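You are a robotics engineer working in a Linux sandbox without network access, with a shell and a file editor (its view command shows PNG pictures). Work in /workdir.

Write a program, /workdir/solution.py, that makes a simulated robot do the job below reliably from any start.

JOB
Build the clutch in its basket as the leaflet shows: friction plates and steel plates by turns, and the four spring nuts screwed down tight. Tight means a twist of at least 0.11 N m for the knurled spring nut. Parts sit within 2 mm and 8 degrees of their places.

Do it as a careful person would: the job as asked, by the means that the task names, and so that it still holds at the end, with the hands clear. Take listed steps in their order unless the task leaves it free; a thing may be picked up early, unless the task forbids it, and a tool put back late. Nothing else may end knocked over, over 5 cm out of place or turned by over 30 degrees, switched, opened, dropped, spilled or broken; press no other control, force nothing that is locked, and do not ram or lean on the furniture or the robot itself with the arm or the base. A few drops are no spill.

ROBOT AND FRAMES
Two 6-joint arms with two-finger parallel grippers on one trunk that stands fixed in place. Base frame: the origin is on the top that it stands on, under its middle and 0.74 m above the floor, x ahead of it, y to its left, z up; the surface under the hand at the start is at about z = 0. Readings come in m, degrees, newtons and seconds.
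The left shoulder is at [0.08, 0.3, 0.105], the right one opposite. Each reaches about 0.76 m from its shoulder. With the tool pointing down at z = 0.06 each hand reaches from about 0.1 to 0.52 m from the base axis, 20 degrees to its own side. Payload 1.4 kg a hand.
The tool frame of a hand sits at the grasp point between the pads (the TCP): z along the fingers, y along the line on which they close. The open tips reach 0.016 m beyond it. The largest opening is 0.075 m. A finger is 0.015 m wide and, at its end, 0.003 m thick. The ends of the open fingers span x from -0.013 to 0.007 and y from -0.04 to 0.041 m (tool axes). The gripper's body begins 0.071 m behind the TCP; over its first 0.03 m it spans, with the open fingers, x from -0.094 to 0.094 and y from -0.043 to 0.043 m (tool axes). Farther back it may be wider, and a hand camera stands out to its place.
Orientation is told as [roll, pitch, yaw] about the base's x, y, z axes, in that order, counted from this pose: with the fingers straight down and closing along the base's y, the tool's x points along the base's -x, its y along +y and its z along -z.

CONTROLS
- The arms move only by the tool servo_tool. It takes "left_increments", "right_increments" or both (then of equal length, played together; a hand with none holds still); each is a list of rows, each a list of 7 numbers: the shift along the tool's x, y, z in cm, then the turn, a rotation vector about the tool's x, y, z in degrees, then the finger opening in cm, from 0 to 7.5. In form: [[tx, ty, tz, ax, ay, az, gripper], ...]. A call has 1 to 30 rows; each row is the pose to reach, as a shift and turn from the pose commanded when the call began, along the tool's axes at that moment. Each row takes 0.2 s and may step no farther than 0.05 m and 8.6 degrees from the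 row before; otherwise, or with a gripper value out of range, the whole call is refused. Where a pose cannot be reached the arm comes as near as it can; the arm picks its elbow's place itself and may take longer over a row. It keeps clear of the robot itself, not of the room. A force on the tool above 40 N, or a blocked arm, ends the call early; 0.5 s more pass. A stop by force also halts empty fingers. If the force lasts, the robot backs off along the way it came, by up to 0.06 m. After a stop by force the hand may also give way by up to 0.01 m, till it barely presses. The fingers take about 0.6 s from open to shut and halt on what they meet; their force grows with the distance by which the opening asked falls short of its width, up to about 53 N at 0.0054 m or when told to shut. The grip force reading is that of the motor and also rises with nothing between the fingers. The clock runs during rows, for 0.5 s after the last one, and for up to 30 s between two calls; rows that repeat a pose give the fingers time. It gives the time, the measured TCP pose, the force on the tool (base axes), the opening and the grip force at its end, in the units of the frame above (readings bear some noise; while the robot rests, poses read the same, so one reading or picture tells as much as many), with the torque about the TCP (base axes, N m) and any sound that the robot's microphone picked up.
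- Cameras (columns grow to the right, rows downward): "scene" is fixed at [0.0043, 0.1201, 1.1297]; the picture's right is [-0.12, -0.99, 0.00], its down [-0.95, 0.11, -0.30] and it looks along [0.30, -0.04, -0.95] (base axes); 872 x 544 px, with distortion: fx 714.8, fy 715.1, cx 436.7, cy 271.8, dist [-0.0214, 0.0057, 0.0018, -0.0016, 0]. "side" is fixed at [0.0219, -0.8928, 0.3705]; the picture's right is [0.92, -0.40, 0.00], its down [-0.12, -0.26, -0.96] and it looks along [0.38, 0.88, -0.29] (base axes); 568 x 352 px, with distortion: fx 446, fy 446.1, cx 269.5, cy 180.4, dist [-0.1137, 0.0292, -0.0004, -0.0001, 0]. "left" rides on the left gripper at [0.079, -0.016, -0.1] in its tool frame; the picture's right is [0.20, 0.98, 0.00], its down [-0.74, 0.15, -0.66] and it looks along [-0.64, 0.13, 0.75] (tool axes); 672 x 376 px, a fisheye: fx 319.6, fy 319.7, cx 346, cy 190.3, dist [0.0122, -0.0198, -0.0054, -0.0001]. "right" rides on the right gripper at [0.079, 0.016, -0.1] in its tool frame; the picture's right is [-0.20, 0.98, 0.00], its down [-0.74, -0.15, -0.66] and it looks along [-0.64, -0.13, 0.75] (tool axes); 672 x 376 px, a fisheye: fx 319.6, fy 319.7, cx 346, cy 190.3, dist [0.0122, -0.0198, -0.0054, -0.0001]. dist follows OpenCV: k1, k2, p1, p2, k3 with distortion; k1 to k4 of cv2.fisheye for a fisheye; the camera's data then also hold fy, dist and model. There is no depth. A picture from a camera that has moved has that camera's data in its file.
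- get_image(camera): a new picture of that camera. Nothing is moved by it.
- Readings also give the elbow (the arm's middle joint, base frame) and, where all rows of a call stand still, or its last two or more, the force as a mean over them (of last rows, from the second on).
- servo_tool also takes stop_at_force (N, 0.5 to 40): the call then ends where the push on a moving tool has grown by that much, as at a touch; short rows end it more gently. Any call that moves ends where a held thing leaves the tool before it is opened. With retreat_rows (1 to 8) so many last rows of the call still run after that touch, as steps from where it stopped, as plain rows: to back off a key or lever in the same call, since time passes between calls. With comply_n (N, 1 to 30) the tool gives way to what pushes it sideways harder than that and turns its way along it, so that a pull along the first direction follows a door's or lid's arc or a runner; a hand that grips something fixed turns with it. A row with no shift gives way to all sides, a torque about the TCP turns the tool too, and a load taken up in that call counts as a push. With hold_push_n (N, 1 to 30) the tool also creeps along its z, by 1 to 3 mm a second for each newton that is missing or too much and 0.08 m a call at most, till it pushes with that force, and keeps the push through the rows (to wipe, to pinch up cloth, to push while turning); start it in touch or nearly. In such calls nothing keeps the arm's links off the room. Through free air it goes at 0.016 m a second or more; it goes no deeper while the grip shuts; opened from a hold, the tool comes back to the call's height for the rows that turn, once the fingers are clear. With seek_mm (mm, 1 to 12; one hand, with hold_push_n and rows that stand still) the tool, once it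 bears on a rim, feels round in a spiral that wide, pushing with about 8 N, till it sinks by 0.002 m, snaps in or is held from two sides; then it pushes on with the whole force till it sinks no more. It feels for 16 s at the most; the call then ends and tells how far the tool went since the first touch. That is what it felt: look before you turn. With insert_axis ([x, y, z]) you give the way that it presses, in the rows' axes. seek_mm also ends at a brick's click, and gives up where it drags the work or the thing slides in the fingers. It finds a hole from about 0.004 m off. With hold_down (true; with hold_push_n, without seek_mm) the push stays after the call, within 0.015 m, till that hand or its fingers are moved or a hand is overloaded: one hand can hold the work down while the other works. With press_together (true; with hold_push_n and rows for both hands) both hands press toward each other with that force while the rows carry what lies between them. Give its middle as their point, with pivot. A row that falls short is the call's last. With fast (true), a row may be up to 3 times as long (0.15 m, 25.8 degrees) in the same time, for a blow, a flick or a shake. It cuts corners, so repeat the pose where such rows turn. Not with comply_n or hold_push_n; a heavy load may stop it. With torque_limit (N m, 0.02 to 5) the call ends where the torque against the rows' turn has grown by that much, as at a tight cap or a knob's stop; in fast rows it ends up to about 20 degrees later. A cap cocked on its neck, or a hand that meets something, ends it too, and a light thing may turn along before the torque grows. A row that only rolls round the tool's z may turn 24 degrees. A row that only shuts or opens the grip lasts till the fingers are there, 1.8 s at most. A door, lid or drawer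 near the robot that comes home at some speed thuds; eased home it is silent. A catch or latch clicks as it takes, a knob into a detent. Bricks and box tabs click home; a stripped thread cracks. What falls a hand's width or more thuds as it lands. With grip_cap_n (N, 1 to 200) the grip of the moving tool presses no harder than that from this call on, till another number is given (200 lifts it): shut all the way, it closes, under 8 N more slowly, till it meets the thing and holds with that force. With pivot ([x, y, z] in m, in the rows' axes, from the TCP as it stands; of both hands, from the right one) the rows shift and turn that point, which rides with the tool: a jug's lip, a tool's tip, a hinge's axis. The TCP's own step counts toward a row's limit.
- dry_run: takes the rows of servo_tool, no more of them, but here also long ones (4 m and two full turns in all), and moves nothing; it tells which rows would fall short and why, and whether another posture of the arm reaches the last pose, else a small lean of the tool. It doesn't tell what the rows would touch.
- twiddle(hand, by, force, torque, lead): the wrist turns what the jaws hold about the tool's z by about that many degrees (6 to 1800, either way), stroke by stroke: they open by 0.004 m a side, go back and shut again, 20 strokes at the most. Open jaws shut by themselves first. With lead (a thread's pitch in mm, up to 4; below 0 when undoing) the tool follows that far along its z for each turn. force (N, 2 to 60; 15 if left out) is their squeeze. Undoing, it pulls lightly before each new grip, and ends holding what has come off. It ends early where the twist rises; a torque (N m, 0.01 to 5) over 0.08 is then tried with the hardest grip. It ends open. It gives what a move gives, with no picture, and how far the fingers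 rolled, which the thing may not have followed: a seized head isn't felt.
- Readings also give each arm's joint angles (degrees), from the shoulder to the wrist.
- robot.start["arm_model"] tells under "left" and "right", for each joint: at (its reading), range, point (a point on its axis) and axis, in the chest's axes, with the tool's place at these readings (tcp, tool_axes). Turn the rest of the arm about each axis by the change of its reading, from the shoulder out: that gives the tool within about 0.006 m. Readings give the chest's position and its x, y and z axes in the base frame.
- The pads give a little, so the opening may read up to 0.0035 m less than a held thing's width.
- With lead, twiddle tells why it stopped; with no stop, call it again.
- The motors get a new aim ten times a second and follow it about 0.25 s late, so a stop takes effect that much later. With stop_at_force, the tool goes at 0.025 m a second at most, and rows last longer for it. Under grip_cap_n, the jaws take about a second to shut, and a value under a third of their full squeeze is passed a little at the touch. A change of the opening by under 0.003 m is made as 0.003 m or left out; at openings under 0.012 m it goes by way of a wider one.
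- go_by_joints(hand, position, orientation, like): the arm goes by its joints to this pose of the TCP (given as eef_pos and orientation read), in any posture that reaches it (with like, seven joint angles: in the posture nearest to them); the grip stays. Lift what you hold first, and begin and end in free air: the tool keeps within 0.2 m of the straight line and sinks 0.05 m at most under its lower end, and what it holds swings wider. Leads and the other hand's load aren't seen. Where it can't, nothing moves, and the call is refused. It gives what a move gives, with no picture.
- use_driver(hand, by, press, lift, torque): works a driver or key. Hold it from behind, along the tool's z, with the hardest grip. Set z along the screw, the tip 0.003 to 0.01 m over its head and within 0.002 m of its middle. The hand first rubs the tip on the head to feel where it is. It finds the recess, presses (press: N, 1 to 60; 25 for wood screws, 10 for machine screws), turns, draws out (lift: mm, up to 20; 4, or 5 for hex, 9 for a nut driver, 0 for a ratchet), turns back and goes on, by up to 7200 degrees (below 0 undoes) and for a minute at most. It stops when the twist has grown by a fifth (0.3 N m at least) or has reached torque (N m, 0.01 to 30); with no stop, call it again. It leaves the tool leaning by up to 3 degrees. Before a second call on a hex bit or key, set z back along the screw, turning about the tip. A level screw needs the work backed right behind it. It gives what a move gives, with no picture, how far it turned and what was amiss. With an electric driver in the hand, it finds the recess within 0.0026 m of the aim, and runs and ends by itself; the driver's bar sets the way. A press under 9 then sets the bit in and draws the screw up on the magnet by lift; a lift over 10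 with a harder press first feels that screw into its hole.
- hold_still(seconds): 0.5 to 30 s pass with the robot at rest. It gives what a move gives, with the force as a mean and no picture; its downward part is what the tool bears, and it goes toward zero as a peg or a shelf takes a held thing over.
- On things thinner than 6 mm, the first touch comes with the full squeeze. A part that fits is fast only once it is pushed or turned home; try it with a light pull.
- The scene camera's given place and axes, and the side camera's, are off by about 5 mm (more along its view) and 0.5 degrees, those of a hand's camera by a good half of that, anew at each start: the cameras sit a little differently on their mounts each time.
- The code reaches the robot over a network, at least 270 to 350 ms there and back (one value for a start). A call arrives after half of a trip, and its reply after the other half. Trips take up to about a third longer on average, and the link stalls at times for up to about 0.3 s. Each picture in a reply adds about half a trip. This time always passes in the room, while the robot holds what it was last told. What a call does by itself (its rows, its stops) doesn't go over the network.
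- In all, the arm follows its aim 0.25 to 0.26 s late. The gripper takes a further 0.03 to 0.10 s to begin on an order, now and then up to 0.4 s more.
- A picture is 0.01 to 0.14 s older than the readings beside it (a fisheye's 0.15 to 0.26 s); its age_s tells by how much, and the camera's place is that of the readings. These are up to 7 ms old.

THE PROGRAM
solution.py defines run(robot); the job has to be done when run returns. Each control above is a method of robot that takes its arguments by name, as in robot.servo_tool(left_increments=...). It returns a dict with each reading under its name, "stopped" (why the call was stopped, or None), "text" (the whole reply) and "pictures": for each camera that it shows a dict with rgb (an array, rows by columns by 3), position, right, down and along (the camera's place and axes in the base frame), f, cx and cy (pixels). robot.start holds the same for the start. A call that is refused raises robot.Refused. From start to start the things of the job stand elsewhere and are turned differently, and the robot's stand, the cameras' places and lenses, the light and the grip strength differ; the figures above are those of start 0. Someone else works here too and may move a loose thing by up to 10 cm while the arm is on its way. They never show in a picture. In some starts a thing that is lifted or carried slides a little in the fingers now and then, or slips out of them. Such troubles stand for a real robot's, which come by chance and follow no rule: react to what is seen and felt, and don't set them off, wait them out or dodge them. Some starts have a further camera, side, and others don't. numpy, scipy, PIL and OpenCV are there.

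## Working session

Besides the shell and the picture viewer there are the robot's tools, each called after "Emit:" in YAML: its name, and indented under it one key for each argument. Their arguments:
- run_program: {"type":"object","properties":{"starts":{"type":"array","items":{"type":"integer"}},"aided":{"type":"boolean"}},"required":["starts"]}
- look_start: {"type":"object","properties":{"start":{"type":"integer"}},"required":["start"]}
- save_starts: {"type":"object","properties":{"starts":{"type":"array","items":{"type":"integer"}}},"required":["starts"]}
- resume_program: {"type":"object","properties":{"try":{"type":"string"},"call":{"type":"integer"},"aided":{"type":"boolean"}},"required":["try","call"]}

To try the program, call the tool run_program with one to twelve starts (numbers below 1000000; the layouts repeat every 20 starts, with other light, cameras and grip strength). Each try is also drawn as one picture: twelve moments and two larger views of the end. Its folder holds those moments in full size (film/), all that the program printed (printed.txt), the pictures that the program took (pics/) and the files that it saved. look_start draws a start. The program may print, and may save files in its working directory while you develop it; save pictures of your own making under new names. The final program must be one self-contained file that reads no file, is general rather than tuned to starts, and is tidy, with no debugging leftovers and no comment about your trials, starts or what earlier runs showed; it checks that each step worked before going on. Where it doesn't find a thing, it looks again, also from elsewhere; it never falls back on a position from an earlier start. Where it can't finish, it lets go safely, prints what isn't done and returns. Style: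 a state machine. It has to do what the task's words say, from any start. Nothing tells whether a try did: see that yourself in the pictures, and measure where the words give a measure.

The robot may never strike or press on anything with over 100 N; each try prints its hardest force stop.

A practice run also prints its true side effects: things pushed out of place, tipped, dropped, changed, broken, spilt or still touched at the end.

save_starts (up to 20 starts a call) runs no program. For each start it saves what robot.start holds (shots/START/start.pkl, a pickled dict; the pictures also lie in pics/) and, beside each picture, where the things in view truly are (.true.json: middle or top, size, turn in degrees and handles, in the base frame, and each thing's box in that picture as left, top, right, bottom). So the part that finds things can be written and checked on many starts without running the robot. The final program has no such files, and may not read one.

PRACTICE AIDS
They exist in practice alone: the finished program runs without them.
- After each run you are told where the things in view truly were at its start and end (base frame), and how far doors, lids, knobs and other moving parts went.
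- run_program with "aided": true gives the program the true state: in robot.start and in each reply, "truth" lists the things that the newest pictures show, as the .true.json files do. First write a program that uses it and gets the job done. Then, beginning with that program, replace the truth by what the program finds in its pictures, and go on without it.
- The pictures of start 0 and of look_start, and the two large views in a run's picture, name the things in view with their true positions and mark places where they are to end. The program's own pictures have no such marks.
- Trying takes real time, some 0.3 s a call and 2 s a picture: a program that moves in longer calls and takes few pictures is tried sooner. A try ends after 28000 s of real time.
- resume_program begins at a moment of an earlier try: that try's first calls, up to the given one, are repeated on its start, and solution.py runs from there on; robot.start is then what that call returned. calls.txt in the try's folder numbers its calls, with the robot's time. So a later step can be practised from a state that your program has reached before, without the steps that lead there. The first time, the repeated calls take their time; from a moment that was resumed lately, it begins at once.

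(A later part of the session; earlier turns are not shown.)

```bash
cd /workdir; cat src/j_plan.py src/k_clutch.py src/g_world.py
```

```text
from i_learn import *


# ---------------------------------------------------------------- choosing a grasp

NUT_OPENING = 26.5
HEADINGS = level(yaw=np.arange(0, 360, 15) * DEG)


def side_grips(kind, width, low, high, tilts, places=(level(),), step=2.0, extra=0.0):
    """Ways to pinch a part across the y axis of each place, on the line from low to high along its z.

    Each is the tool's pose in the part's frame, the part's width there, and a cost.
    """
    grips, line = [], np.linspace(low, high, 17)[:, None] * Z
    offsets = np.stack(np.meshgrid(np.arange(-4, 5, 2), 0, np.arange(TIP - 13.5, TIP + 7, step)), -1).reshape(-1, 3)
    fingers = np.vstack([hand_points(width)[0], hand_points(width + 6)[0]])
    for tilt in tilts:
        tools = frame(about(Y, tilt * DEG) @ DOWN, Z * (low + high) / 2) @ frame(p=-offsets)
        x, _, z = np.moveaxis(carry(inv(tools), line), -1, 0)
        inside = np.minimum.reduce([TIP + 1 - z, FINGER_BACK - x, 0.72 * (x - np.interp(-z, -FINGER[:, 0], FINGER[:, 1]))])
        hold = np.clip(inside / 3.5, 0, 1).mean(1) * (high - low) / min(high - low, 10)
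        costs = 2.5 * np.maximum(1 - hold, 0) + 0.02 * np.abs(offsets[:, 0]) + 0.01 * np.abs(offsets[:, 2] - 9) + extra
        for place in places:
            good = (hold > 0.33) & (kind.shape.distance(carry(place @ tools, fingers)).min(1) > -0.9)
            grips += [(place @ tool, width, cost) for tool, cost in zip(tools[good], costs[good])]
    return grips


def upright_grips(kind, width, low, high, places, step, usual, extra=0.0):
    """Grips from above, up to the usual tilt, and dearer ones beyond it for a part that has fallen askew."""
    most = 80 if kind is HUB else 40
    return [grip for tilt in range(-most, most + 1, 10)
            for grip in side_grips(kind, width, low, high, [tilt], places, step, extra + 1.5 * (abs(tilt) > usual))]


def rim_grips(kind, inner, outer, thick, turn, extra=0.0):
    places = [level(yaw=turn * DEG) @ level((inner + outer) / 2, yaw=side * np.pi / 2) for side in (1, -1)]
    return [grip for grip in upright_grips(kind, outer - inner, 0, thick, places, 1.0, 20, extra)
            if carry(grip[0], Z[None] * TIP)[0, 2] > -4.5]


def round_grips(kind, low, high, step=2.0, sweep=90):
    return side_grips(kind, 2 * kind.radius, low, high, np.arange(-sweep, sweep + 1, 5 * step), step=step)


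def end_grips(kind, reach):
    low, high = kind.hull[:, 2].min(), kind.hull[:, 2].max()
    across = frame(np.array([Y, Z, X]).T)
    return side_grips(kind, high - low, -reach, reach, [0], level(z=(low + high) / 2) @ [across, FLIP @ across], extra=0.5)


def all_grips():
    return {
        SPACER: round_grips(SPACER, -4, 4, 1.0),
        HUB: upright_grips(HUB, 68, 38, 56, [level(yaw=45 * DEG)], 4.0, 30),
        FRICTION: rim_grips(FRICTION, 41.9, 60, 3, 0) + rim_grips(FRICTION, 41.9, 53.3, 3, 30, 0.5),
        STEEL: rim_grips(STEEL, 38.35, 53, 2, 0),
        PRESSURE: upright_grips(PRESSURE, 35.2, 10, 24, level(yaw=np.arange(0, 90, 15) * DEG), 3.0, 30),
        BEARING: round_grips(BEARING, -6, 6),
        PIN: round_grips(PIN, 0, 11, sweep=180) + end_grips(PIN, 2),
        SPRING: round_grips(SPRING, -10, 10) + end_grips(SPRING, 7),
        NUT: round_grips(NUT, -6, 6, sweep=180) + end_grips(NUT, 8.8)}


def turns_of(kind):
    return level(yaw=np.arange(0, 2 * np.pi - 0.01, kind.period)) if kind.period else HEADINGS


def hand_cloud(*widths):
    """Points on the hand's body and on its fingers at these openings, and the further room that each point needs."""
    body = hand_points(0)[1]
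    points = np.vstack([body] + [hand_points(width)[0] for width in widths])
    return points, 6.0 * (np.arange(len(points)) < len(body))


def awkwardness(arm, tools, steepest):
    """The cost of poses for their lean and for the arm's posture; infinite where it cannot take them."""
    lean = np.arccos(np.clip(-tools[..., 2, 2], -1, 1)) / DEG
    costs = np.full(lean.shape, np.inf)
    tried = lean < steepest
    if tried.any():
        poses = tools[tried]
        camera = (poses @ arm.mount)[:, :3, 3]
        wrist = poses[:, :3, 3] - poses[:, :3, :3] @ arm.chain.hand
        eye_out, wrist_out = norm((np.array([camera, wrist]) - arm.chain.base)[..., :2])
        room = np.minimum(eye_out - np.interp(camera[:, 2], [100, 160], [165, 125]), wrist_out - 135)
        cramp = np.where((eye_out > 70) & (wrist_out > 85), np.maximum(25 - room, 0) / 50 + np.maximum(-room, 0) / 50, np.inf)
        costs[tried] = (lean[tried] / 38) ** 2 + arm.strain(poses) + cramp
    return costs


def crowding(things, tools, widths, least, ample):
    """The cost of poses for what is near the hand; infinite where less than the least room is left."""
    points, slack = hand_cloud(*widths)
    room = gaps(things, carry(tools, points) + 1.5 * Z, ample, slack)
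    return np.where(room.min(0) > least, (((ample - room) / (ample - least)) ** 2).sum(0), np.inf)


class Move:
    """A part's way in one grasp: pick and goal are its poses, grip is the tool's pose in its frame."""

    def __init__(self, cost, arm=None, pick=None, grip=None, width=None, gap=None, goal=None):
        self.cost, self.arm, self.pick, self.grip, self.width, self.gap, self.goal = cost, arm, pick, grip, width, gap, goal


def plan_move(arms, thing, grips, things, goals, goal_costs, hover, steepest, banned=(), swing=0.0):
    """The cheapest grasp that suits both where the part is and one of its goal poses, with room to swing it there."""
    picks = thing.pose @ turns_of(thing.kind)
    if thing.kind in SMALL and not thing.sided:
        picks = np.concatenate([picks, picks @ FLIP])
    tools, widths, own = map(np.array, zip(*grips))
    room = (1.8, 5.0) if thing.kind in PLATES else (0.6, 2.5)
    options = []
    for arm in arms:
        taking = awkwardness(arm, picks @ tools[:, None], 50) + own[:, None]
        grip, pick = np.nonzero(np.isfinite(taking))
        if len(grip):
            taking[grip, pick] += 2 * crowding(things, picks[pick] @ tools[grip], (), 0, 10)
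        for tool in banned:
            apart = to_twist(inv(tool) @ picks @ tools[:, None])
            taking += 1.5 * ((norm(apart[..., :3]) < 15) & (norm(apart[..., 3:]) < 25 * DEG))
        usable = np.isfinite(taking).any(1)
        giving = awkwardness(arm, goals @ tools[usable, None], steepest) + goal_costs
        options += [(take.min() + give.min(), arm, k, take, give)
                    for k, take, give in zip(np.flatnonzero(usable), taking[usable], giving)]
    best = Move(np.inf)
    for bound, arm, k, take, give in sorted(options, key=lambda option: option[0]):
        if bound >= best.cost:
            break
        choices = []
        for gap, extra in ((min(6, (OPEN - widths[k]) / 2), 0), (3, 0.6)):
            tried = np.flatnonzero(take + give.min() + extra < best.cost)
            if len(tried):
                openings = widths[k] + 2 * gap, widths[k]
                costs = take[tried] + extra + 2.8 * crowding(things, picks[tried] @ tools[k], openings, 0, 4.5)
                choices.append((costs.min(), gap, tried[costs.argmin()]))
        cost, gap, pick = min(choices)
        tried = np.flatnonzero(give + cost < best.cost)
        if len(tried):
            placed = goals[tried] @ tools[k]
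            raised = shifted(placed, np.maximum(hover - goals[tried, 2, 3], 0)[:, None] * Z)
            costs = cost + give[tried] + arm.strain(raised) + crowding(things, placed, (widths[k] + 4, widths[k]), *room)
            costs += np.minimum(arm.strain(goals[tried] @ level(yaw=-swing) @ tools[k]), 2) * (swing > 0)
            if costs.min() < best.cost:
                best = Move(costs.min(), arm, picks[pick], tools[k], widths[k], gap, goals[tried[costs.argmin()]])
    return best


def stroke_room(arm, centre, grip, things, sweep=150):
    """For each turn of a nut's pose in steps of 5 degrees clockwise, how many more steps the hand can give it."""
    tools = centre @ level(yaw=-np.arange(0, 360, 5) * DEG) @ grip
    costs = awkwardness(arm, tools, 50)
    free = (costs < 1.4) & np.isfinite(crowding(things, tools, (NUT_OPENING,), -0.5, 1))
    ahead = (np.arange(72)[:, None] + np.arange(sweep // 5 + 1)) % 72
    return np.cumprod(free[ahead], 1).sum(1) - 1, costs[ahead]


def plan_stroke(arm, centre, things):
    """The grip on a nut from which the hand can turn it farthest, and the angles of that stroke."""
    options = []
    for tilt in (0, -10, 10, -20, 20):
        grip = frame(about(Y, tilt * DEG) @ DOWN) @ frame(p=[0, 0, 3.5 - TIP])
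        room, costs = stroke_room(arm, centre, grip, things)
        first = np.argmax(room - np.minimum(costs, 1).mean(1))
        options.append((room[first] - 0.4 * abs(tilt), level(yaw=-5 * first * DEG) @ grip, room[first]))
    _, grip, room = max(options, key=lambda option: option[0])
    return grip, -np.arange(room + 1) * 5 * DEG
from i_close import *


# ---------------------------------------------------------------- the clutch

THREAD = 6.0  # how far over its seat a nut rests on the stud before it is screwed down


class Step:
    """A part and its seat on the basket. entry: the height over the seat at which it starts to engage;
    drops: the heights over the seat at which it may be let go; tolerance: how well it must be lined up."""

    def __init__(self, kind, seat, entry, drops, drop_cost, tolerance):
        self.kind, self.seat, self.entry = kind, seat, entry
        self.drops, self.drop_cost, self.tolerance = np.array(drops, float), drop_cost, tolerance
        self.rides = kind not in (SPACER, FRICTION)
        self.highest = int(entry - 4 * (kind is STEEL))


def leaflet_steps():
    steps = [Step(SPACER, level(z=36), 37, [1, 8, 15, 22, 28], 0.03, 1.2),
             Step(HUB, level(z=40), 30, [1, 6], 0.2, 1.0)]
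    height = 44.5
    for kind in (FRICTION, STEEL) * 3 + (FRICTION,):
        steps.append(Step(kind, level(z=height), 70 - height, np.arange(70, 80) - height, 0.1, 0.8))
        height += 3 if kind is FRICTION else 2
    steps += [Step(PRESSURE, level(z=62.8), 41, [1, 6, 10, 14, 18, 22], 0.06, 1.0),
              Step(BEARING, level(z=86.8), 6, [0.5, 2], 0.3, 0.8),
              Step(PIN, level(z=92.8), 13, [0.5, 3, 6], 0.15, 0.6)]
    steps += [Step(SPRING, level(*post, 82), 33, [1, 6, 11, 16], 0.05, 1.0) for post in POSTS]
    return steps + [Step(NUT, level(*post, 101), 9, [THREAD], 0, 0.7) for post in POSTS]


STEPS = leaflet_steps()
BORE = Shape()  # the bearing's inner ring, which the pin's head covers
BORE.ring(3.85, 0, 20)
BORE.ring(6.4, 0, 20)


class Clutch:
    """What is built so far. The hub, with all that rides on it, turns freely about the shaft by twist."""

    def __init__(self, basket):
        self.basket, self.parts, self.twist = basket, [], 0.0

    @property
    def step(self):
        return STEPS[len(self.parts)]

    def seat(self, step):
        return self.basket.pose @ level(yaw=self.twist * step.rides) @ step.seat

    def turn_to(self, twist):
        self.twist = twist
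        for part, step in zip(self.parts, STEPS):
            part.pose, part.close = self.seat(step), True

    def add(self, part):
        self.parts.append(part)
        self.turn_to(self.twist)

    def hiders(self, offset):
        return [(part.kind.shape, offset @ part.pose) for part in [self.basket] + self.parts]

    def register(self, view, load=()):
        """Finds the basket and the hub's twist in a picture; gives what takes their poses to the hand's frame."""
        found = measure_large(BASKET, varied(self.basket.pose, (-4, 0, 4)), view, 9, hiders(self.parts) + list(load))
        if found.score < 0.3:
            raise Trouble("the basket is not to be made out")
        offset, rotor = found.pose @ inv(self.basket.pose), Shape()
        for step in STEPS[1:len(self.parts)]:
            if step.rides:
                rotor.join(step.kind.shape, step.seat[:3, 3])
        if not len(rotor.points):
            return offset
        others = self.hiders(offset)[:1] + list(load)
        guesses = found.pose @ level(yaw=self.twist + np.arange(-24, 25, 2) * DEG)
        guess = max(guesses, key=lambda T: view.likeness(rotor, T, others))
        turned = fit(rotor, guess, [view], [0.1, 0.1, 0.1, 0.001, 0.001, 0.05], (3, 2, 1.5, 1.5), others)
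        if turned.score > 0.3 and turned.count > 40:
            self.turn_to(yaw_of(inv(found.pose) @ turned.pose))
        return offset

    def find_due(self, view):
        """Looks for the part that is due at and over its seat; gives the seat and the fit, in the hand's frame."""
        kind = self.step.kind
        offset = self.register(view, [(kind.shape, self.seat(self.step))] if kind in (HUB, *PLATES) else [])
        seat, others = offset @ self.seat(self.step), self.hiders(offset)
        if kind in LARGE:
            turns = np.arange(-kind.period / 2, kind.period / 2, 5 * DEG) / DEG
            guesses = varied(seat, range(0, self.step.highest, 4), (0,), (0, 7, 14)) + varied(seat, [self.step.highest], turns)
            astray = measure_large(kind, guesses, view, 3, others, [3, 3, 3, 0.05, 0.05, 0.05])
            seated = measure_large(kind, varied(seat, turns=(-2, 0, 2)), view, 1.5, others, [1, 1, 1, 0.01, 0.01, 0.03])
            found = seated if seated.score > astray.score - 0.03 else astray
        else:
            fits = [fit(kind.shape, seat @ level(z=rise), [view], [0.3, 0.3, 3, 0.02, 0.02, 0.001], (3, 2, 2, 1.5), others)
                    for rise in range(0, 13, 2)]
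            found = max(fits, key=lambda found: found.score)
        found.score *= has_colour(kind, found.pose, view, others)
        if kind is BEARING:
            found.score *= view.likeness(BORE, found.pose @ level(z=6)) > 0.18
        elif kind is PIN:
            found.score *= view.likeness(BORE, seat) < 0.16
        return seat, found
from f_calib import *


# ---------------------------------------------------------------- the things on the bench

DEPTH = 730.0  # of the work space


class Kind:
    """A sort of part. period: the turn in degrees that leaves it the same, 0 if it is round."""

    def __init__(self, name, shape, colour=None, count=1, period=360):
        self.name, self.shape, self.colour, self.count, self.period = name, shape, colour, count, period * DEG
        rims = [(around(tube[3], 0, 12 if tube[3] < 20 else 24) + tube[:2], z) for tube in shape.tubes for z in tube[4:6]]
        hull = [np.insert(rim, 2, z, 1) for rim, z in rims]
        signs = np.stack(np.meshgrid(*[(-1, 1)] * 3), -1).reshape(-1, 3)
        self.hull = np.vstack(hull + [middle + half * signs for middle, half in shape.blocks])
        self.size = norm(self.hull).max()
        self.radius = norm(self.hull[:, :2]).max()


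BASKET = Kind("basket", basket_shape(), "grey", period=180)
HUB = Kind("hub", hub_shape(), "grey", period=90)
FRICTION = Kind("friction plate", friction_shape(), "brown", 4, 60)
STEEL = Kind("steel plate", steel_shape(), "grey", 3, 30)
PRESSURE = Kind("pressure plate", pressure_shape(), "red", period=90)
SPACER = Kind("spacer", bush_shape(9.6, 16, 4), "brass", 1, 0)
BEARING = Kind("bearing", bush_shape(3.85, 12.9, 6, (6.4, 10.3)), "grey", 1, 0)
PIN = Kind("pin", pin_shape(), "grey", 1, 0)
SPRING = Kind("spring", bush_shape(5.85, 8, 11.25, rounded=1.2), "blue", 4, 0)
NUT = Kind("nut", bush_shape(3.15, 9.8, 6, sunk=1.0), "brass", 4, 0)
LEAFLET = Kind("leaflet", leaflet_shape())
TRAYS = {side: Kind("tray", tray_shape(side)) for side in (1, -1)}
FITTINGS = {side: Kind("fittings", fittings_shape(side)) for side in (1, -1)}
PLATES = FRICTION, STEEL
LARGE, SMALL = (HUB, PRESSURE, *PLATES), (SPRING, SPACER, NUT, BEARING, PIN)


class Thing:
    """close: a hand's camera has measured it; seen: where the scene camera last had it;
    doubt: how unlike its kind it looked there; sided: it matters which of its ends is up;
    handled: it has been in the fingers, so it may lie anyhow."""

    def __init__(self, kind, pose, doubt=0.0):
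        self.kind, self.pose, self.doubt = kind, pose, doubt
        self.close, self.seen, self.sided, self.handled = False, pose[:3, 3], kind is PIN, False

    @property
    def at(self):
        return self.pose[:3, 3]

    def distance(self, points):
        if self.kind in SMALL and not self.close:
            return np.maximum(norm((points - self.at)[..., :2]) - self.kind.size, points[..., 2] - TRAY_TOP - 2 * self.kind.size)
        return self.kind.shape.distance((points - self.at) @ self.pose[:3, :3])

    def bounds(self):
        if self.kind in SMALL:
            return self.at - 2 * self.kind.size, self.at + 2 * self.kind.size
        hull = carry(self.pose, self.kind.hull)
        return hull.min(0) - 1, hull.max(0) + 1


def gaps(things, points, reach, slack=0.0):
    """The least distance of each set of points from the bench and from each thing, up to reach."""
    found = [(points[..., 2] - slack).min(-1)]
    slack = np.broadcast_to(slack, points.shape[:-1])
    first, last = points.reshape(-1, 3).min(0), points.reshape(-1, 3).max(0)
    for thing in things:
        low, high = thing.bounds() + np.array([[-1], [1]]) * (reach + slack.max())
        if (low < last).all() and (high > first).all():
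            near = ((points > low) & (points < high)).all(-1)
            distances = np.full(near.shape, float(reach))
            distances[near] = thing.distance(points[near]) - slack[near]
            found.append(distances.min(-1))
    return np.minimum(found, reach)


def landings(kind, T, way, things):
    """Where on a line through its pose a part would rest on something, from the lowest place up."""
    poses = shifted(T, way / way[2] * (np.arange(0, 140, 2.0) - T[2, 3])[:, None])
    free = np.r_[False, gaps(things, carry(poses[1:-1], kind.hull), 1).min(0) > -1.5, True]
    return poses[1:][free[1:] & ~free[:-1]]


def stands(arms):
    """The arms' feet, the camera's pole, and the far end of the work space, where there may be a wall."""
    s = Shape()
    s.block((DEPTH + 100, 0, 0), (100, 1000, 700))
    for arm in arms:
        s.block((*arm.chain.base[:2], 0), (37, 106, 50))
        s.tube(0, 52, 0, 95, arm.chain.base[:2])
        s.tube(0, 34, 0, 400, arm.chain.base[:2])
    s.tube(0, 54, 0, 20)
    s.tube(0, 44, 0, 75)
    s.tube(0, 20, 0, 700, (-15, 0))
    return Thing(Kind("stand", s), level())


def hiders(things):
    return [(thing.kind.shape, thing.pose) for thing in things]
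```

```bash
cd /workdir; sed -n 300,348p src/l_job.py; cat src/k_hand.py
```

```text
            spot, across = (part.seen * [1, 1, 0], -45 * DEG) if kind is HUB else (self.free_spot(), 0)
            poses = frame(about(Y, tips * DEG) @ about(Z, across))
            poses = shifted(poses, Z * (0.5 - carry(poses, kind.hull)[..., 2].min(1, keepdims=True)))
            goals = (level(*spot) @ HEADINGS @ poses[:, None]).reshape(-1, 4, 4)
            costs = np.repeat((wrap(tips, 90) / max(leeway, 24)) ** 2, len(HEADINGS)) + detour
            aside = plan_move(self.hands, part, self.grips[kind], things, goals, costs, 0, 50, self.banned)
            if np.isfinite(min(aside.cost, move.cost)):
                self.final = move.cost <= aside.cost
                return move if self.final else aside
        return move

    def plan(self):
        """Finds a grasp and a move, and has the robot check that the arm keeps clear of itself in them."""
        margin = 4 / (1 + self.setbacks / 3)
        for _ in range(20):
            move = self.best_move()
            if not np.isfinite(move.cost):
                for hand in self.hands:
                    hand.barred = []
                break
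            self.move, hand, tool = move, move.arm, move.pick @ move.grip
            self.use(hand)
            start, lifted = hand.above(tool)
            way = tool, start, between(tool, lifted, 0.4), lifted
            if hand.reaches(*way, margin=margin) and hand.reaches(move.goal @ move.grip):
                return self.pick
        raise Trouble(f"no way to grasp the {self.part.kind.name}")

    def pick(self):
        """Looks once more from just above the part, takes it and lifts it."""
        hand, move, part, kind = self.hand, self.move, self.part, self.part.kind
        hand.grip = min(OPEN, move.width + 2 * move.gap)
        hand.travel(hand.above(move.pick @ move.grip)[0])
        if kind in LARGE:
            found = measure_large(kind, varied(move.pick, turns=(-10, -5, 0, 5, 10)), hand.snap(), 6, self.screens())
        else:
            found = measure_large(kind, [move.pick], hand.snap(), 6, self.screens(), [3, 3, 0.3, 0.02, 0.02, 0.01])
        if found.score < 0.3:
            raise Trouble(f"the {kind.name} is not where it was")
        move.pick = found.pose
        self.banned.append(move.pick @ move.grip)
        hand.straight(move.pick @ move.grip @ frame(p=-18 * Z), pace=0.4)
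        hand.arrive(move.pick @ move.grip)
        if not hand.squeeze(move.width):
            raise Trouble(f"the fingers missed the {kind.name}")
        hand.take(part, move.pick)
        if kind in SMALL:
            hand.held[1, 3] = inv(move.grip)[1, 3]
        self.grasped, self.retries, part.handled = hand.held, 0, True
from j_plan import *
from k_clutch import *


# ---------------------------------------------------------------- an arm at work

STANCES = np.array(np.meshgrid([-14, 0, 12, 25, 38], [-20, 0, 20], np.arange(-105, 106, 35), [170, 205, 250])).reshape(4, -1)


def clear_of_robot(tool):
    """A step forward, for a pose that is close to the arms' feet or the camera's pole."""
    return X * np.interp(tool[0, 3], [130, 200], [18, 0]) * (abs(tool[1, 3]) < 450)


class Hand(Arm):
    """An arm that finds its way among the things on the bench, looks at them and carries them."""

    def __init__(self, robot, side, things):
        super().__init__(robot, side)
        self.things = things
        self.load, self.held = None, None  # the part in the fingers, and its pose in the tool's frame
        self.margin = 35.0
        self.bays = [np.array([-100, self.sign * 590, 190.0]), np.array([20, self.sign * 540, 170.0])]
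        self.parked = False

    def obstacles(self):
        return [thing for thing in self.things if thing is not self.load]

    def cloud(self):
        points = hand_cloud(max(self.width, self.grip))[0]
        return np.vstack([points, carry(self.held, self.load.kind.hull)]) if self.load else points

    def go(self, path, **options):
        """Follows a path; where it is out of reach or blocked, the arm goes back the way it came."""
        self.parked, way = False, np.concatenate([[self.pose()], path])
        if not self.follow(path, **options):
            reason = self.reply["stopped"]
            if not reason and norm((path[-1] - self.pose())[:3, 3]) < 3 < norm((path[-1] - way[0])[:3, 3]):
                return
            if not reason:
                if not self.sure:
                    self.barred.append(self.q)
                if not self.follow(way[norm(self.joints(way) - self.q).argmin()::-1], free=False, pace=0.4):
                    self.back_out()
            raise Trouble(f"the {self.side} arm stopped short: {reason or 'out of reach or blocked'}")

    def back_out(self):
        """Leaves a spot that is too close to the robot itself, in the first direction that is clear."""
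        for way in (Z, Z + X / 2, Z + X, Z / 2 + X, Z + Y, Z - Y, X):
            if not self.falls_short(shifted(self.pose(), [22 * unit(way)]))[0]:
                self.play(shifted(self.command, [22 * unit(way)] * 3))
                break

    def straight(self, goal, **options):
        self.go(self.eased(between(self.pose(), goal, np.linspace(0.2, 1, 5))), **options)

    def arrive(self, goal, tolerance=1.3):
        """Goes straight to a pose; if it comes to rest beside it, it backs off and comes again, aiming off by that much."""
        aim = goal
        for attempt in range(4):
            if attempt:
                self.straight(aim @ frame(p=-12 * Z), pace=0.4, rest=0)
            run_up = norm(aim[:3, 3] - self.pose()[:3, 3]) > 6 or attempt
            self.straight(aim, pace=0.2, free=False)
            miss = goal[:3, 3] - self.pose()[:3, 3]
            if norm(miss) < tolerance + 0.3 * attempt:
                return
            aim = shifted(aim, np.clip(miss, -3, 3) * (0.8 if run_up else 0))

    def reaches(self, *goals, margin=4.0):
        """Whether the arm keeps clear of the robot itself at and around these poses; if not, it bars the first."""
        jitter = np.r_[np.c_[around(margin, 0, 4), np.zeros(4)], [0 * Z, -1.5 * margin * Z]]
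        for goal in goals:
            ahead = self.eased(shifted(goal, 8 * clear_of_robot(goal) + 40 * Z))
            way = np.r_[np.linspace(self.q, self.joints(ahead), 14)[1:], np.linspace(*self.joints(np.array([ahead, goal])), 6)]
            if self.falls_short(np.concatenate([self.pose(way), shifted(goal, jitter)]))[-7:].any():
                self.barred.append(self.joints(goals[0]))
                return False
        return True

    def above(self, tool):
        """The poses from which to come to a grasp, and to which to lift from it."""
        out = clear_of_robot(tool)
        return self.eased(shifted(tool @ frame(p=-38 * Z), out)), self.eased(shifted(tool, 35 * Z + out))

    def route(self, goal, berth):
        """An arc to a pose over whatever is in between, that keeps this far from the arm's foot where it can."""
        way = to_twist(inv(self.pose()) @ goal)
        count = 4 + int(max(norm(way[:3]) / 15, norm(way[3:]) / (7 * DEG)))
        path = self.pose(np.linspace(self.q, self.joints(goal), count))
        out = (path[:, :3, 3] - self.chain.base) * [1, 1, 0]
        slope = (berth - 150) / 8 * np.minimum(np.arange(count), np.arange(count)[::-1])
        path = shifted(path, unit(out) * np.clip(berth - norm(out), 0, slope)[:, None])
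        path[:, 0, 3] += np.clip(berth - 40 - path[:, 0, 3], 0, slope) * (np.abs(path[:, 1, 3]) < 300) * (berth > 220)
        lifts = np.arange(0, 190, 10.0)
        raised = self.eased(shifted(path[:, None], lifts[:, None] * Z))
        room = gaps(self.obstacles(), carry(raised, self.cloud()), self.margin + 6 * bool(self.load)).min(0)
        heights = path[:, 2, 3] + lifts[room.argmax(1)]
        heights = np.maximum.reduce([heights, np.r_[heights[1:], 0], np.r_[0, heights[:-1]]])
        for _ in range(count * count):
            heights[1:-1] = np.maximum(heights[1:-1], (heights[2:] + heights[:-2]) / 2)
        path[:, 2, 3] = heights
        return self.eased(path)

    def travel(self, goal):
        """Goes to a pose by the first route that is within reach."""
        for berth in (215, 260, 310, 360):
            path = self.route(goal, berth)
            if not self.falls_short(path[np.linspace(0, len(path) - 1, min(len(path), 30)).astype(int)]).any():
                break
        else:
            self.barred.append(self.joints(goal))
            raise Trouble(f"the {self.side} arm finds no way to {goal[:3, 3].round()}")
        pace = 0.7 if self.load else 1.0
        if path[0, 2, 3] > self.pose()[2, 3] + 8:
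            self.straight(path[0], pace=pace, rest=0)
        if path[-1, 2, 3] > goal[2, 3] + 8:
            self.go(path, pace=pace, rest=0)
            self.straight(goal, pace=0.5)
        else:
            self.go(np.concatenate([path[:-1], [goal]]), pace=pace)

    def facing(self, target, lean=0, sway=0, roll=0):
        heading = np.arctan2(*(target - self.chain.base)[1::-1])
        return about(Z, heading) @ about(Y, -lean * DEG) @ about(X, sway * DEG) @ about(Z, roll * DEG) @ DOWN

    def park(self):
        if not self.parked:
            self.travel(self.eased(frame(self.facing(self.bays[0], 10), self.bays[0])))
            self.parked = True
        if not self.sure:
            self.rejoin()

    def snap(self):
        return take_view(self, self.robot.get_image(camera=self.side)["pictures"][self.side])

    def stance(self, target, unlike=(), wish=None, farther=0):
        """A pose to look at a point from, if there is one: steeply and from another side than the given views, or as wished."""
        lean, sway, roll, distance = STANCES
        R = self.facing(target, lean, sway, roll)
        sight = R @ unit(np.array([-0.45, 0.09 * self.sign, 0.89]))
        eyes = target - sight * (distance + farther)[:, None]
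        poses = frame(R, eyes - R @ self.eye()[:3, 3])
        costs = 0.2 * awkwardness(self, poses, 50) + (distance - 170) / 60 + 0.5 * (lean < 0)
        if wish is None:
            costs += (np.arccos(-sight[:, 2]) / (45 * DEG)) ** 2 + 0.15 * norm(self.joints(poses) - self.q) + np.abs(sway) / 80
        else:
            costs += np.abs(lean - wish[0]) / 15 + np.abs(roll - wish[1]) / 35 + np.abs(sway) / 10
        for view in unlike:
            costs += np.maximum(45 - np.arccos(np.clip(sight @ unit(target - view.pose[:3, 3]), -1, 1)) / DEG, 0) / 10
        rays = target + (eyes - target)[:, None] * np.linspace(0.12, 0.8, 18)[:, None]
        tall = [thing for thing in self.things if thing.kind not in SMALL and norm((thing.at - target)[:2]) > 20]
        costs += 0.3 * (8 - gaps(tall, rays, 8).min(0))
        costs[gaps(self.obstacles(), carry(poses, self.cloud()), self.margin).min(0) < self.margin] = np.inf
        for k in np.argsort(costs)[:40]:
            if np.isfinite(costs[k] + self.strain(poses[k])) and self.reaches(poses[k]):
                return poses[k]
        return None

    def look(self, target, unlike=(), **options):
        """Takes a picture of a point; gives None if this hand cannot."""
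        pose = self.stance(target, unlike, **options)
        if pose is None:
            return None
        self.travel(pose)
        return self.snap()

    def settle(self, goal, point, tolerance):
        """Comes down to a pose, and again from above until this point of the tool is near enough its place."""
        for attempt in range(3):
            if attempt or self.pose()[2, 3] < goal[2, 3] + 4:
                self.straight(shifted(goal, 7 * Z), pace=0.25, rest=0)
            self.straight(goal, pace=0.12)
            miss = (carry(goal, point[None]) - carry(self.pose(), point[None]))[0]
            if norm(miss[:2]) < tolerance * (1 + 0.2 * attempt) and abs(miss[2]) < 2:
                return

    def squeeze(self, width):
        """Shuts the fingers gently on something this wide; tells whether they hold it."""
        self.set_grip(width + 2, 2)
        self.set_grip(0, 4)
        return self.holds(width)

    def holds(self, width):
        return self.grip == 0 and -4.5 < self.width - width < 2

    def take(self, thing, pose):
        self.load, self.held, self.bare_sag = thing, inv(self.pose()) @ pose, self.sag

    def carried(self, pose):
        """How far the load has come from a pose."""
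        return norm((self.pose() @ self.held - pose)[:3, 3])

    def circle(self, goal, radius):
        """Feels about in a spiral that ends at a pose."""
        angles = np.arange(0, 4 * np.pi, 0.5)
        spiral = about(Z, angles)[..., 0] * radius * np.sin(angles / 4)[:, None]
        self.go(shifted(goal, np.vstack([spiral, 0 * Z])), pace=0.04, free=False)

    def sink(self, goal, slack):
        """Lowers the load to a pose bit by bit, feeling about where it stays too far above; tells whether it came down."""
        height = max(self.pose()[2, 3] - goal[2, 3], 0.1)
        for aim in shifted(goal, np.linspace(height, 0, 2 + int(height // 13))[1:, None] * Z):
            self.straight(aim, pace=0.07, free=False)
            for radius in (2, 4):
                if self.pose()[2, 3] > aim[2, 3] + slack:
                    self.circle(aim, radius)
            if self.pose()[2, 3] > aim[2, 3] + slack:
                return False
        return True

    def twist(self, centres, grip, torque):
        """Turns what the fingers hold through these poses; gives the pose reached and whether the torque stopped it."""
        stopped = not self.follow(shifted(centres @ grip, -1.5 * Z), free=False, torque_limit=torque)
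        if stopped and "torque" not in (self.reply["stopped"] or ""):
            raise Trouble(f"the {self.side} arm stopped short in a turn")
        reached = np.abs(yaw_of(inv(centres @ grip @ frame(DOWN)) @ self.pose() @ frame(DOWN))).argmin()
        self.straight(centres[reached] @ grip, free=False, rest=0)
        return reached, stopped

    def let_go(self, opening, clear=0.0):
        """Opens the fingers and draws them straight back, until their tips are over the given height."""
        self.set_grip(opening, 6)
        if self.load:
            self.load.pose = self.pose() @ self.held
            self.load, self.sag = None, self.bare_sag
        tool = self.pose()
        back = max(25, (clear - carry(tool, Z[None] * TIP)[0, 2]) / max(-tool[2, 2], 0.5))
        self.straight(tool @ frame(p=-25 * Z), pace=0.25, rest=2 * (back == 25))
        if back > 25:
            self.straight(self.eased(shifted(tool @ frame(p=-25 * Z), (25 - back) * tool[2, 2] * Z)), pace=0.5)
```

```bash
cd /workdir; ls runs | tail -30; for s in 184 185 188 199; do echo == $s; grep -n -i -E "inject|plan|track|inspect" runs/040_start$s*/trace.txt | head -24; done
```

```text
038_start213
038_start214
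038_start215
038_start216
038_start217
038_start231
039_start160
039_start161
039_start162
039_start163
039_start164
039_start165
039_start168
039_start169
039_start172
039_start174
039_start178
039_start179
040_start180
040_start181
040_start182
040_start183
040_start184
040_start185
040_start186
040_start187
040_start188
040_start192
040_start198
040_start199
== 184
4:94 t153 inspect 
7:103 t174 plan 
35:153 t284 inspect 
37:158 t295 plan 
46:  INJECT hub 6 15 [401.4  59.2 102.3]
47:  TROUBLE injected
63:195 t357 track 
65:200 t370 inspect 
67:205 t388 plan 
84:222 t417 track 
86:227 t431 inspect 
88:232 t449 plan 
105:248 t476 track 
107:252 t488 inspect 
109:257 t506 plan 
126:273 t532 track 
128:278 t546 inspect 
130:283 t564 plan 
147:300 t592 track 
149:304 t605 inspect 
151:309 t622 plan 
168:326 t650 track 
170:330 t662 inspect 
172:335 t680 plan 
== 185
4:94 t156 inspect 
11:116 t201 inspect 
15:126 t220 plan 
47:171 t315 inspect 
49:176 t327 plan 
58:  INJECT hub 6 15 [388.7  44.3  99.8]
59:  TROUBLE injected
61:201 t374 track 
63:206 t386 inspect 
65:211 t402 plan 
82:227 t428 track 
84:231 t439 inspect 
86:236 t456 plan 
103:252 t481 plan 
123:276 t513 track 
125:281 t525 inspect 
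127:286 t541 plan 
144:302 t567 track 
146:306 t578 inspect 
148:311 t594 plan 
165:327 t620 plan 
185:351 t652 track 
187:356 t665 inspect 
189:361 t680 plan 
== 188
4:93 t159 inspect 
7:104 t187 plan 
35:143 t272 inspect 
37:148 t284 plan 
46:  INJECT hub 6 15 [403.5  36.6 104.2]
47:  TROUBLE injected
49:174 t334 track 
51:179 t346 inspect 
53:184 t361 plan 
70:200 t393 track 
72:205 t405 inspect 
74:210 t420 plan 
91:226 t453 track 
93:231 t465 inspect 
95:236 t482 plan 
112:252 t515 track 
114:257 t527 inspect 
116:262 t544 plan 
133:278 t577 track 
135:283 t589 inspect 
137:288 t606 plan 
154:304 t638 track 
156:309 t651 inspect 
158:314 t668 plan 
== 199
4:93 t155 inspect 
7:103 t176 plan 
35:146 t259 inspect 
37:151 t270 plan 
46:  INJECT hub 6 15 [336.6  44.9  92.6]
47:  TROUBLE injected
63:183 t326 track 
65:188 t338 inspect 
67:193 t354 plan 
84:208 t383 track 
86:213 t396 inspect 
88:218 t413 plan 
105:233 t442 track 
107:238 t455 inspect 
109:243 t473 plan 
126:258 t501 track 
128:263 t514 inspect 
130:268 t531 plan 
147:283 t559 track 
149:288 t572 inspect 
151:293 t589 plan 
168:308 t617 track 
170:313 t630 inspect 
172:318 t648 plan 
```

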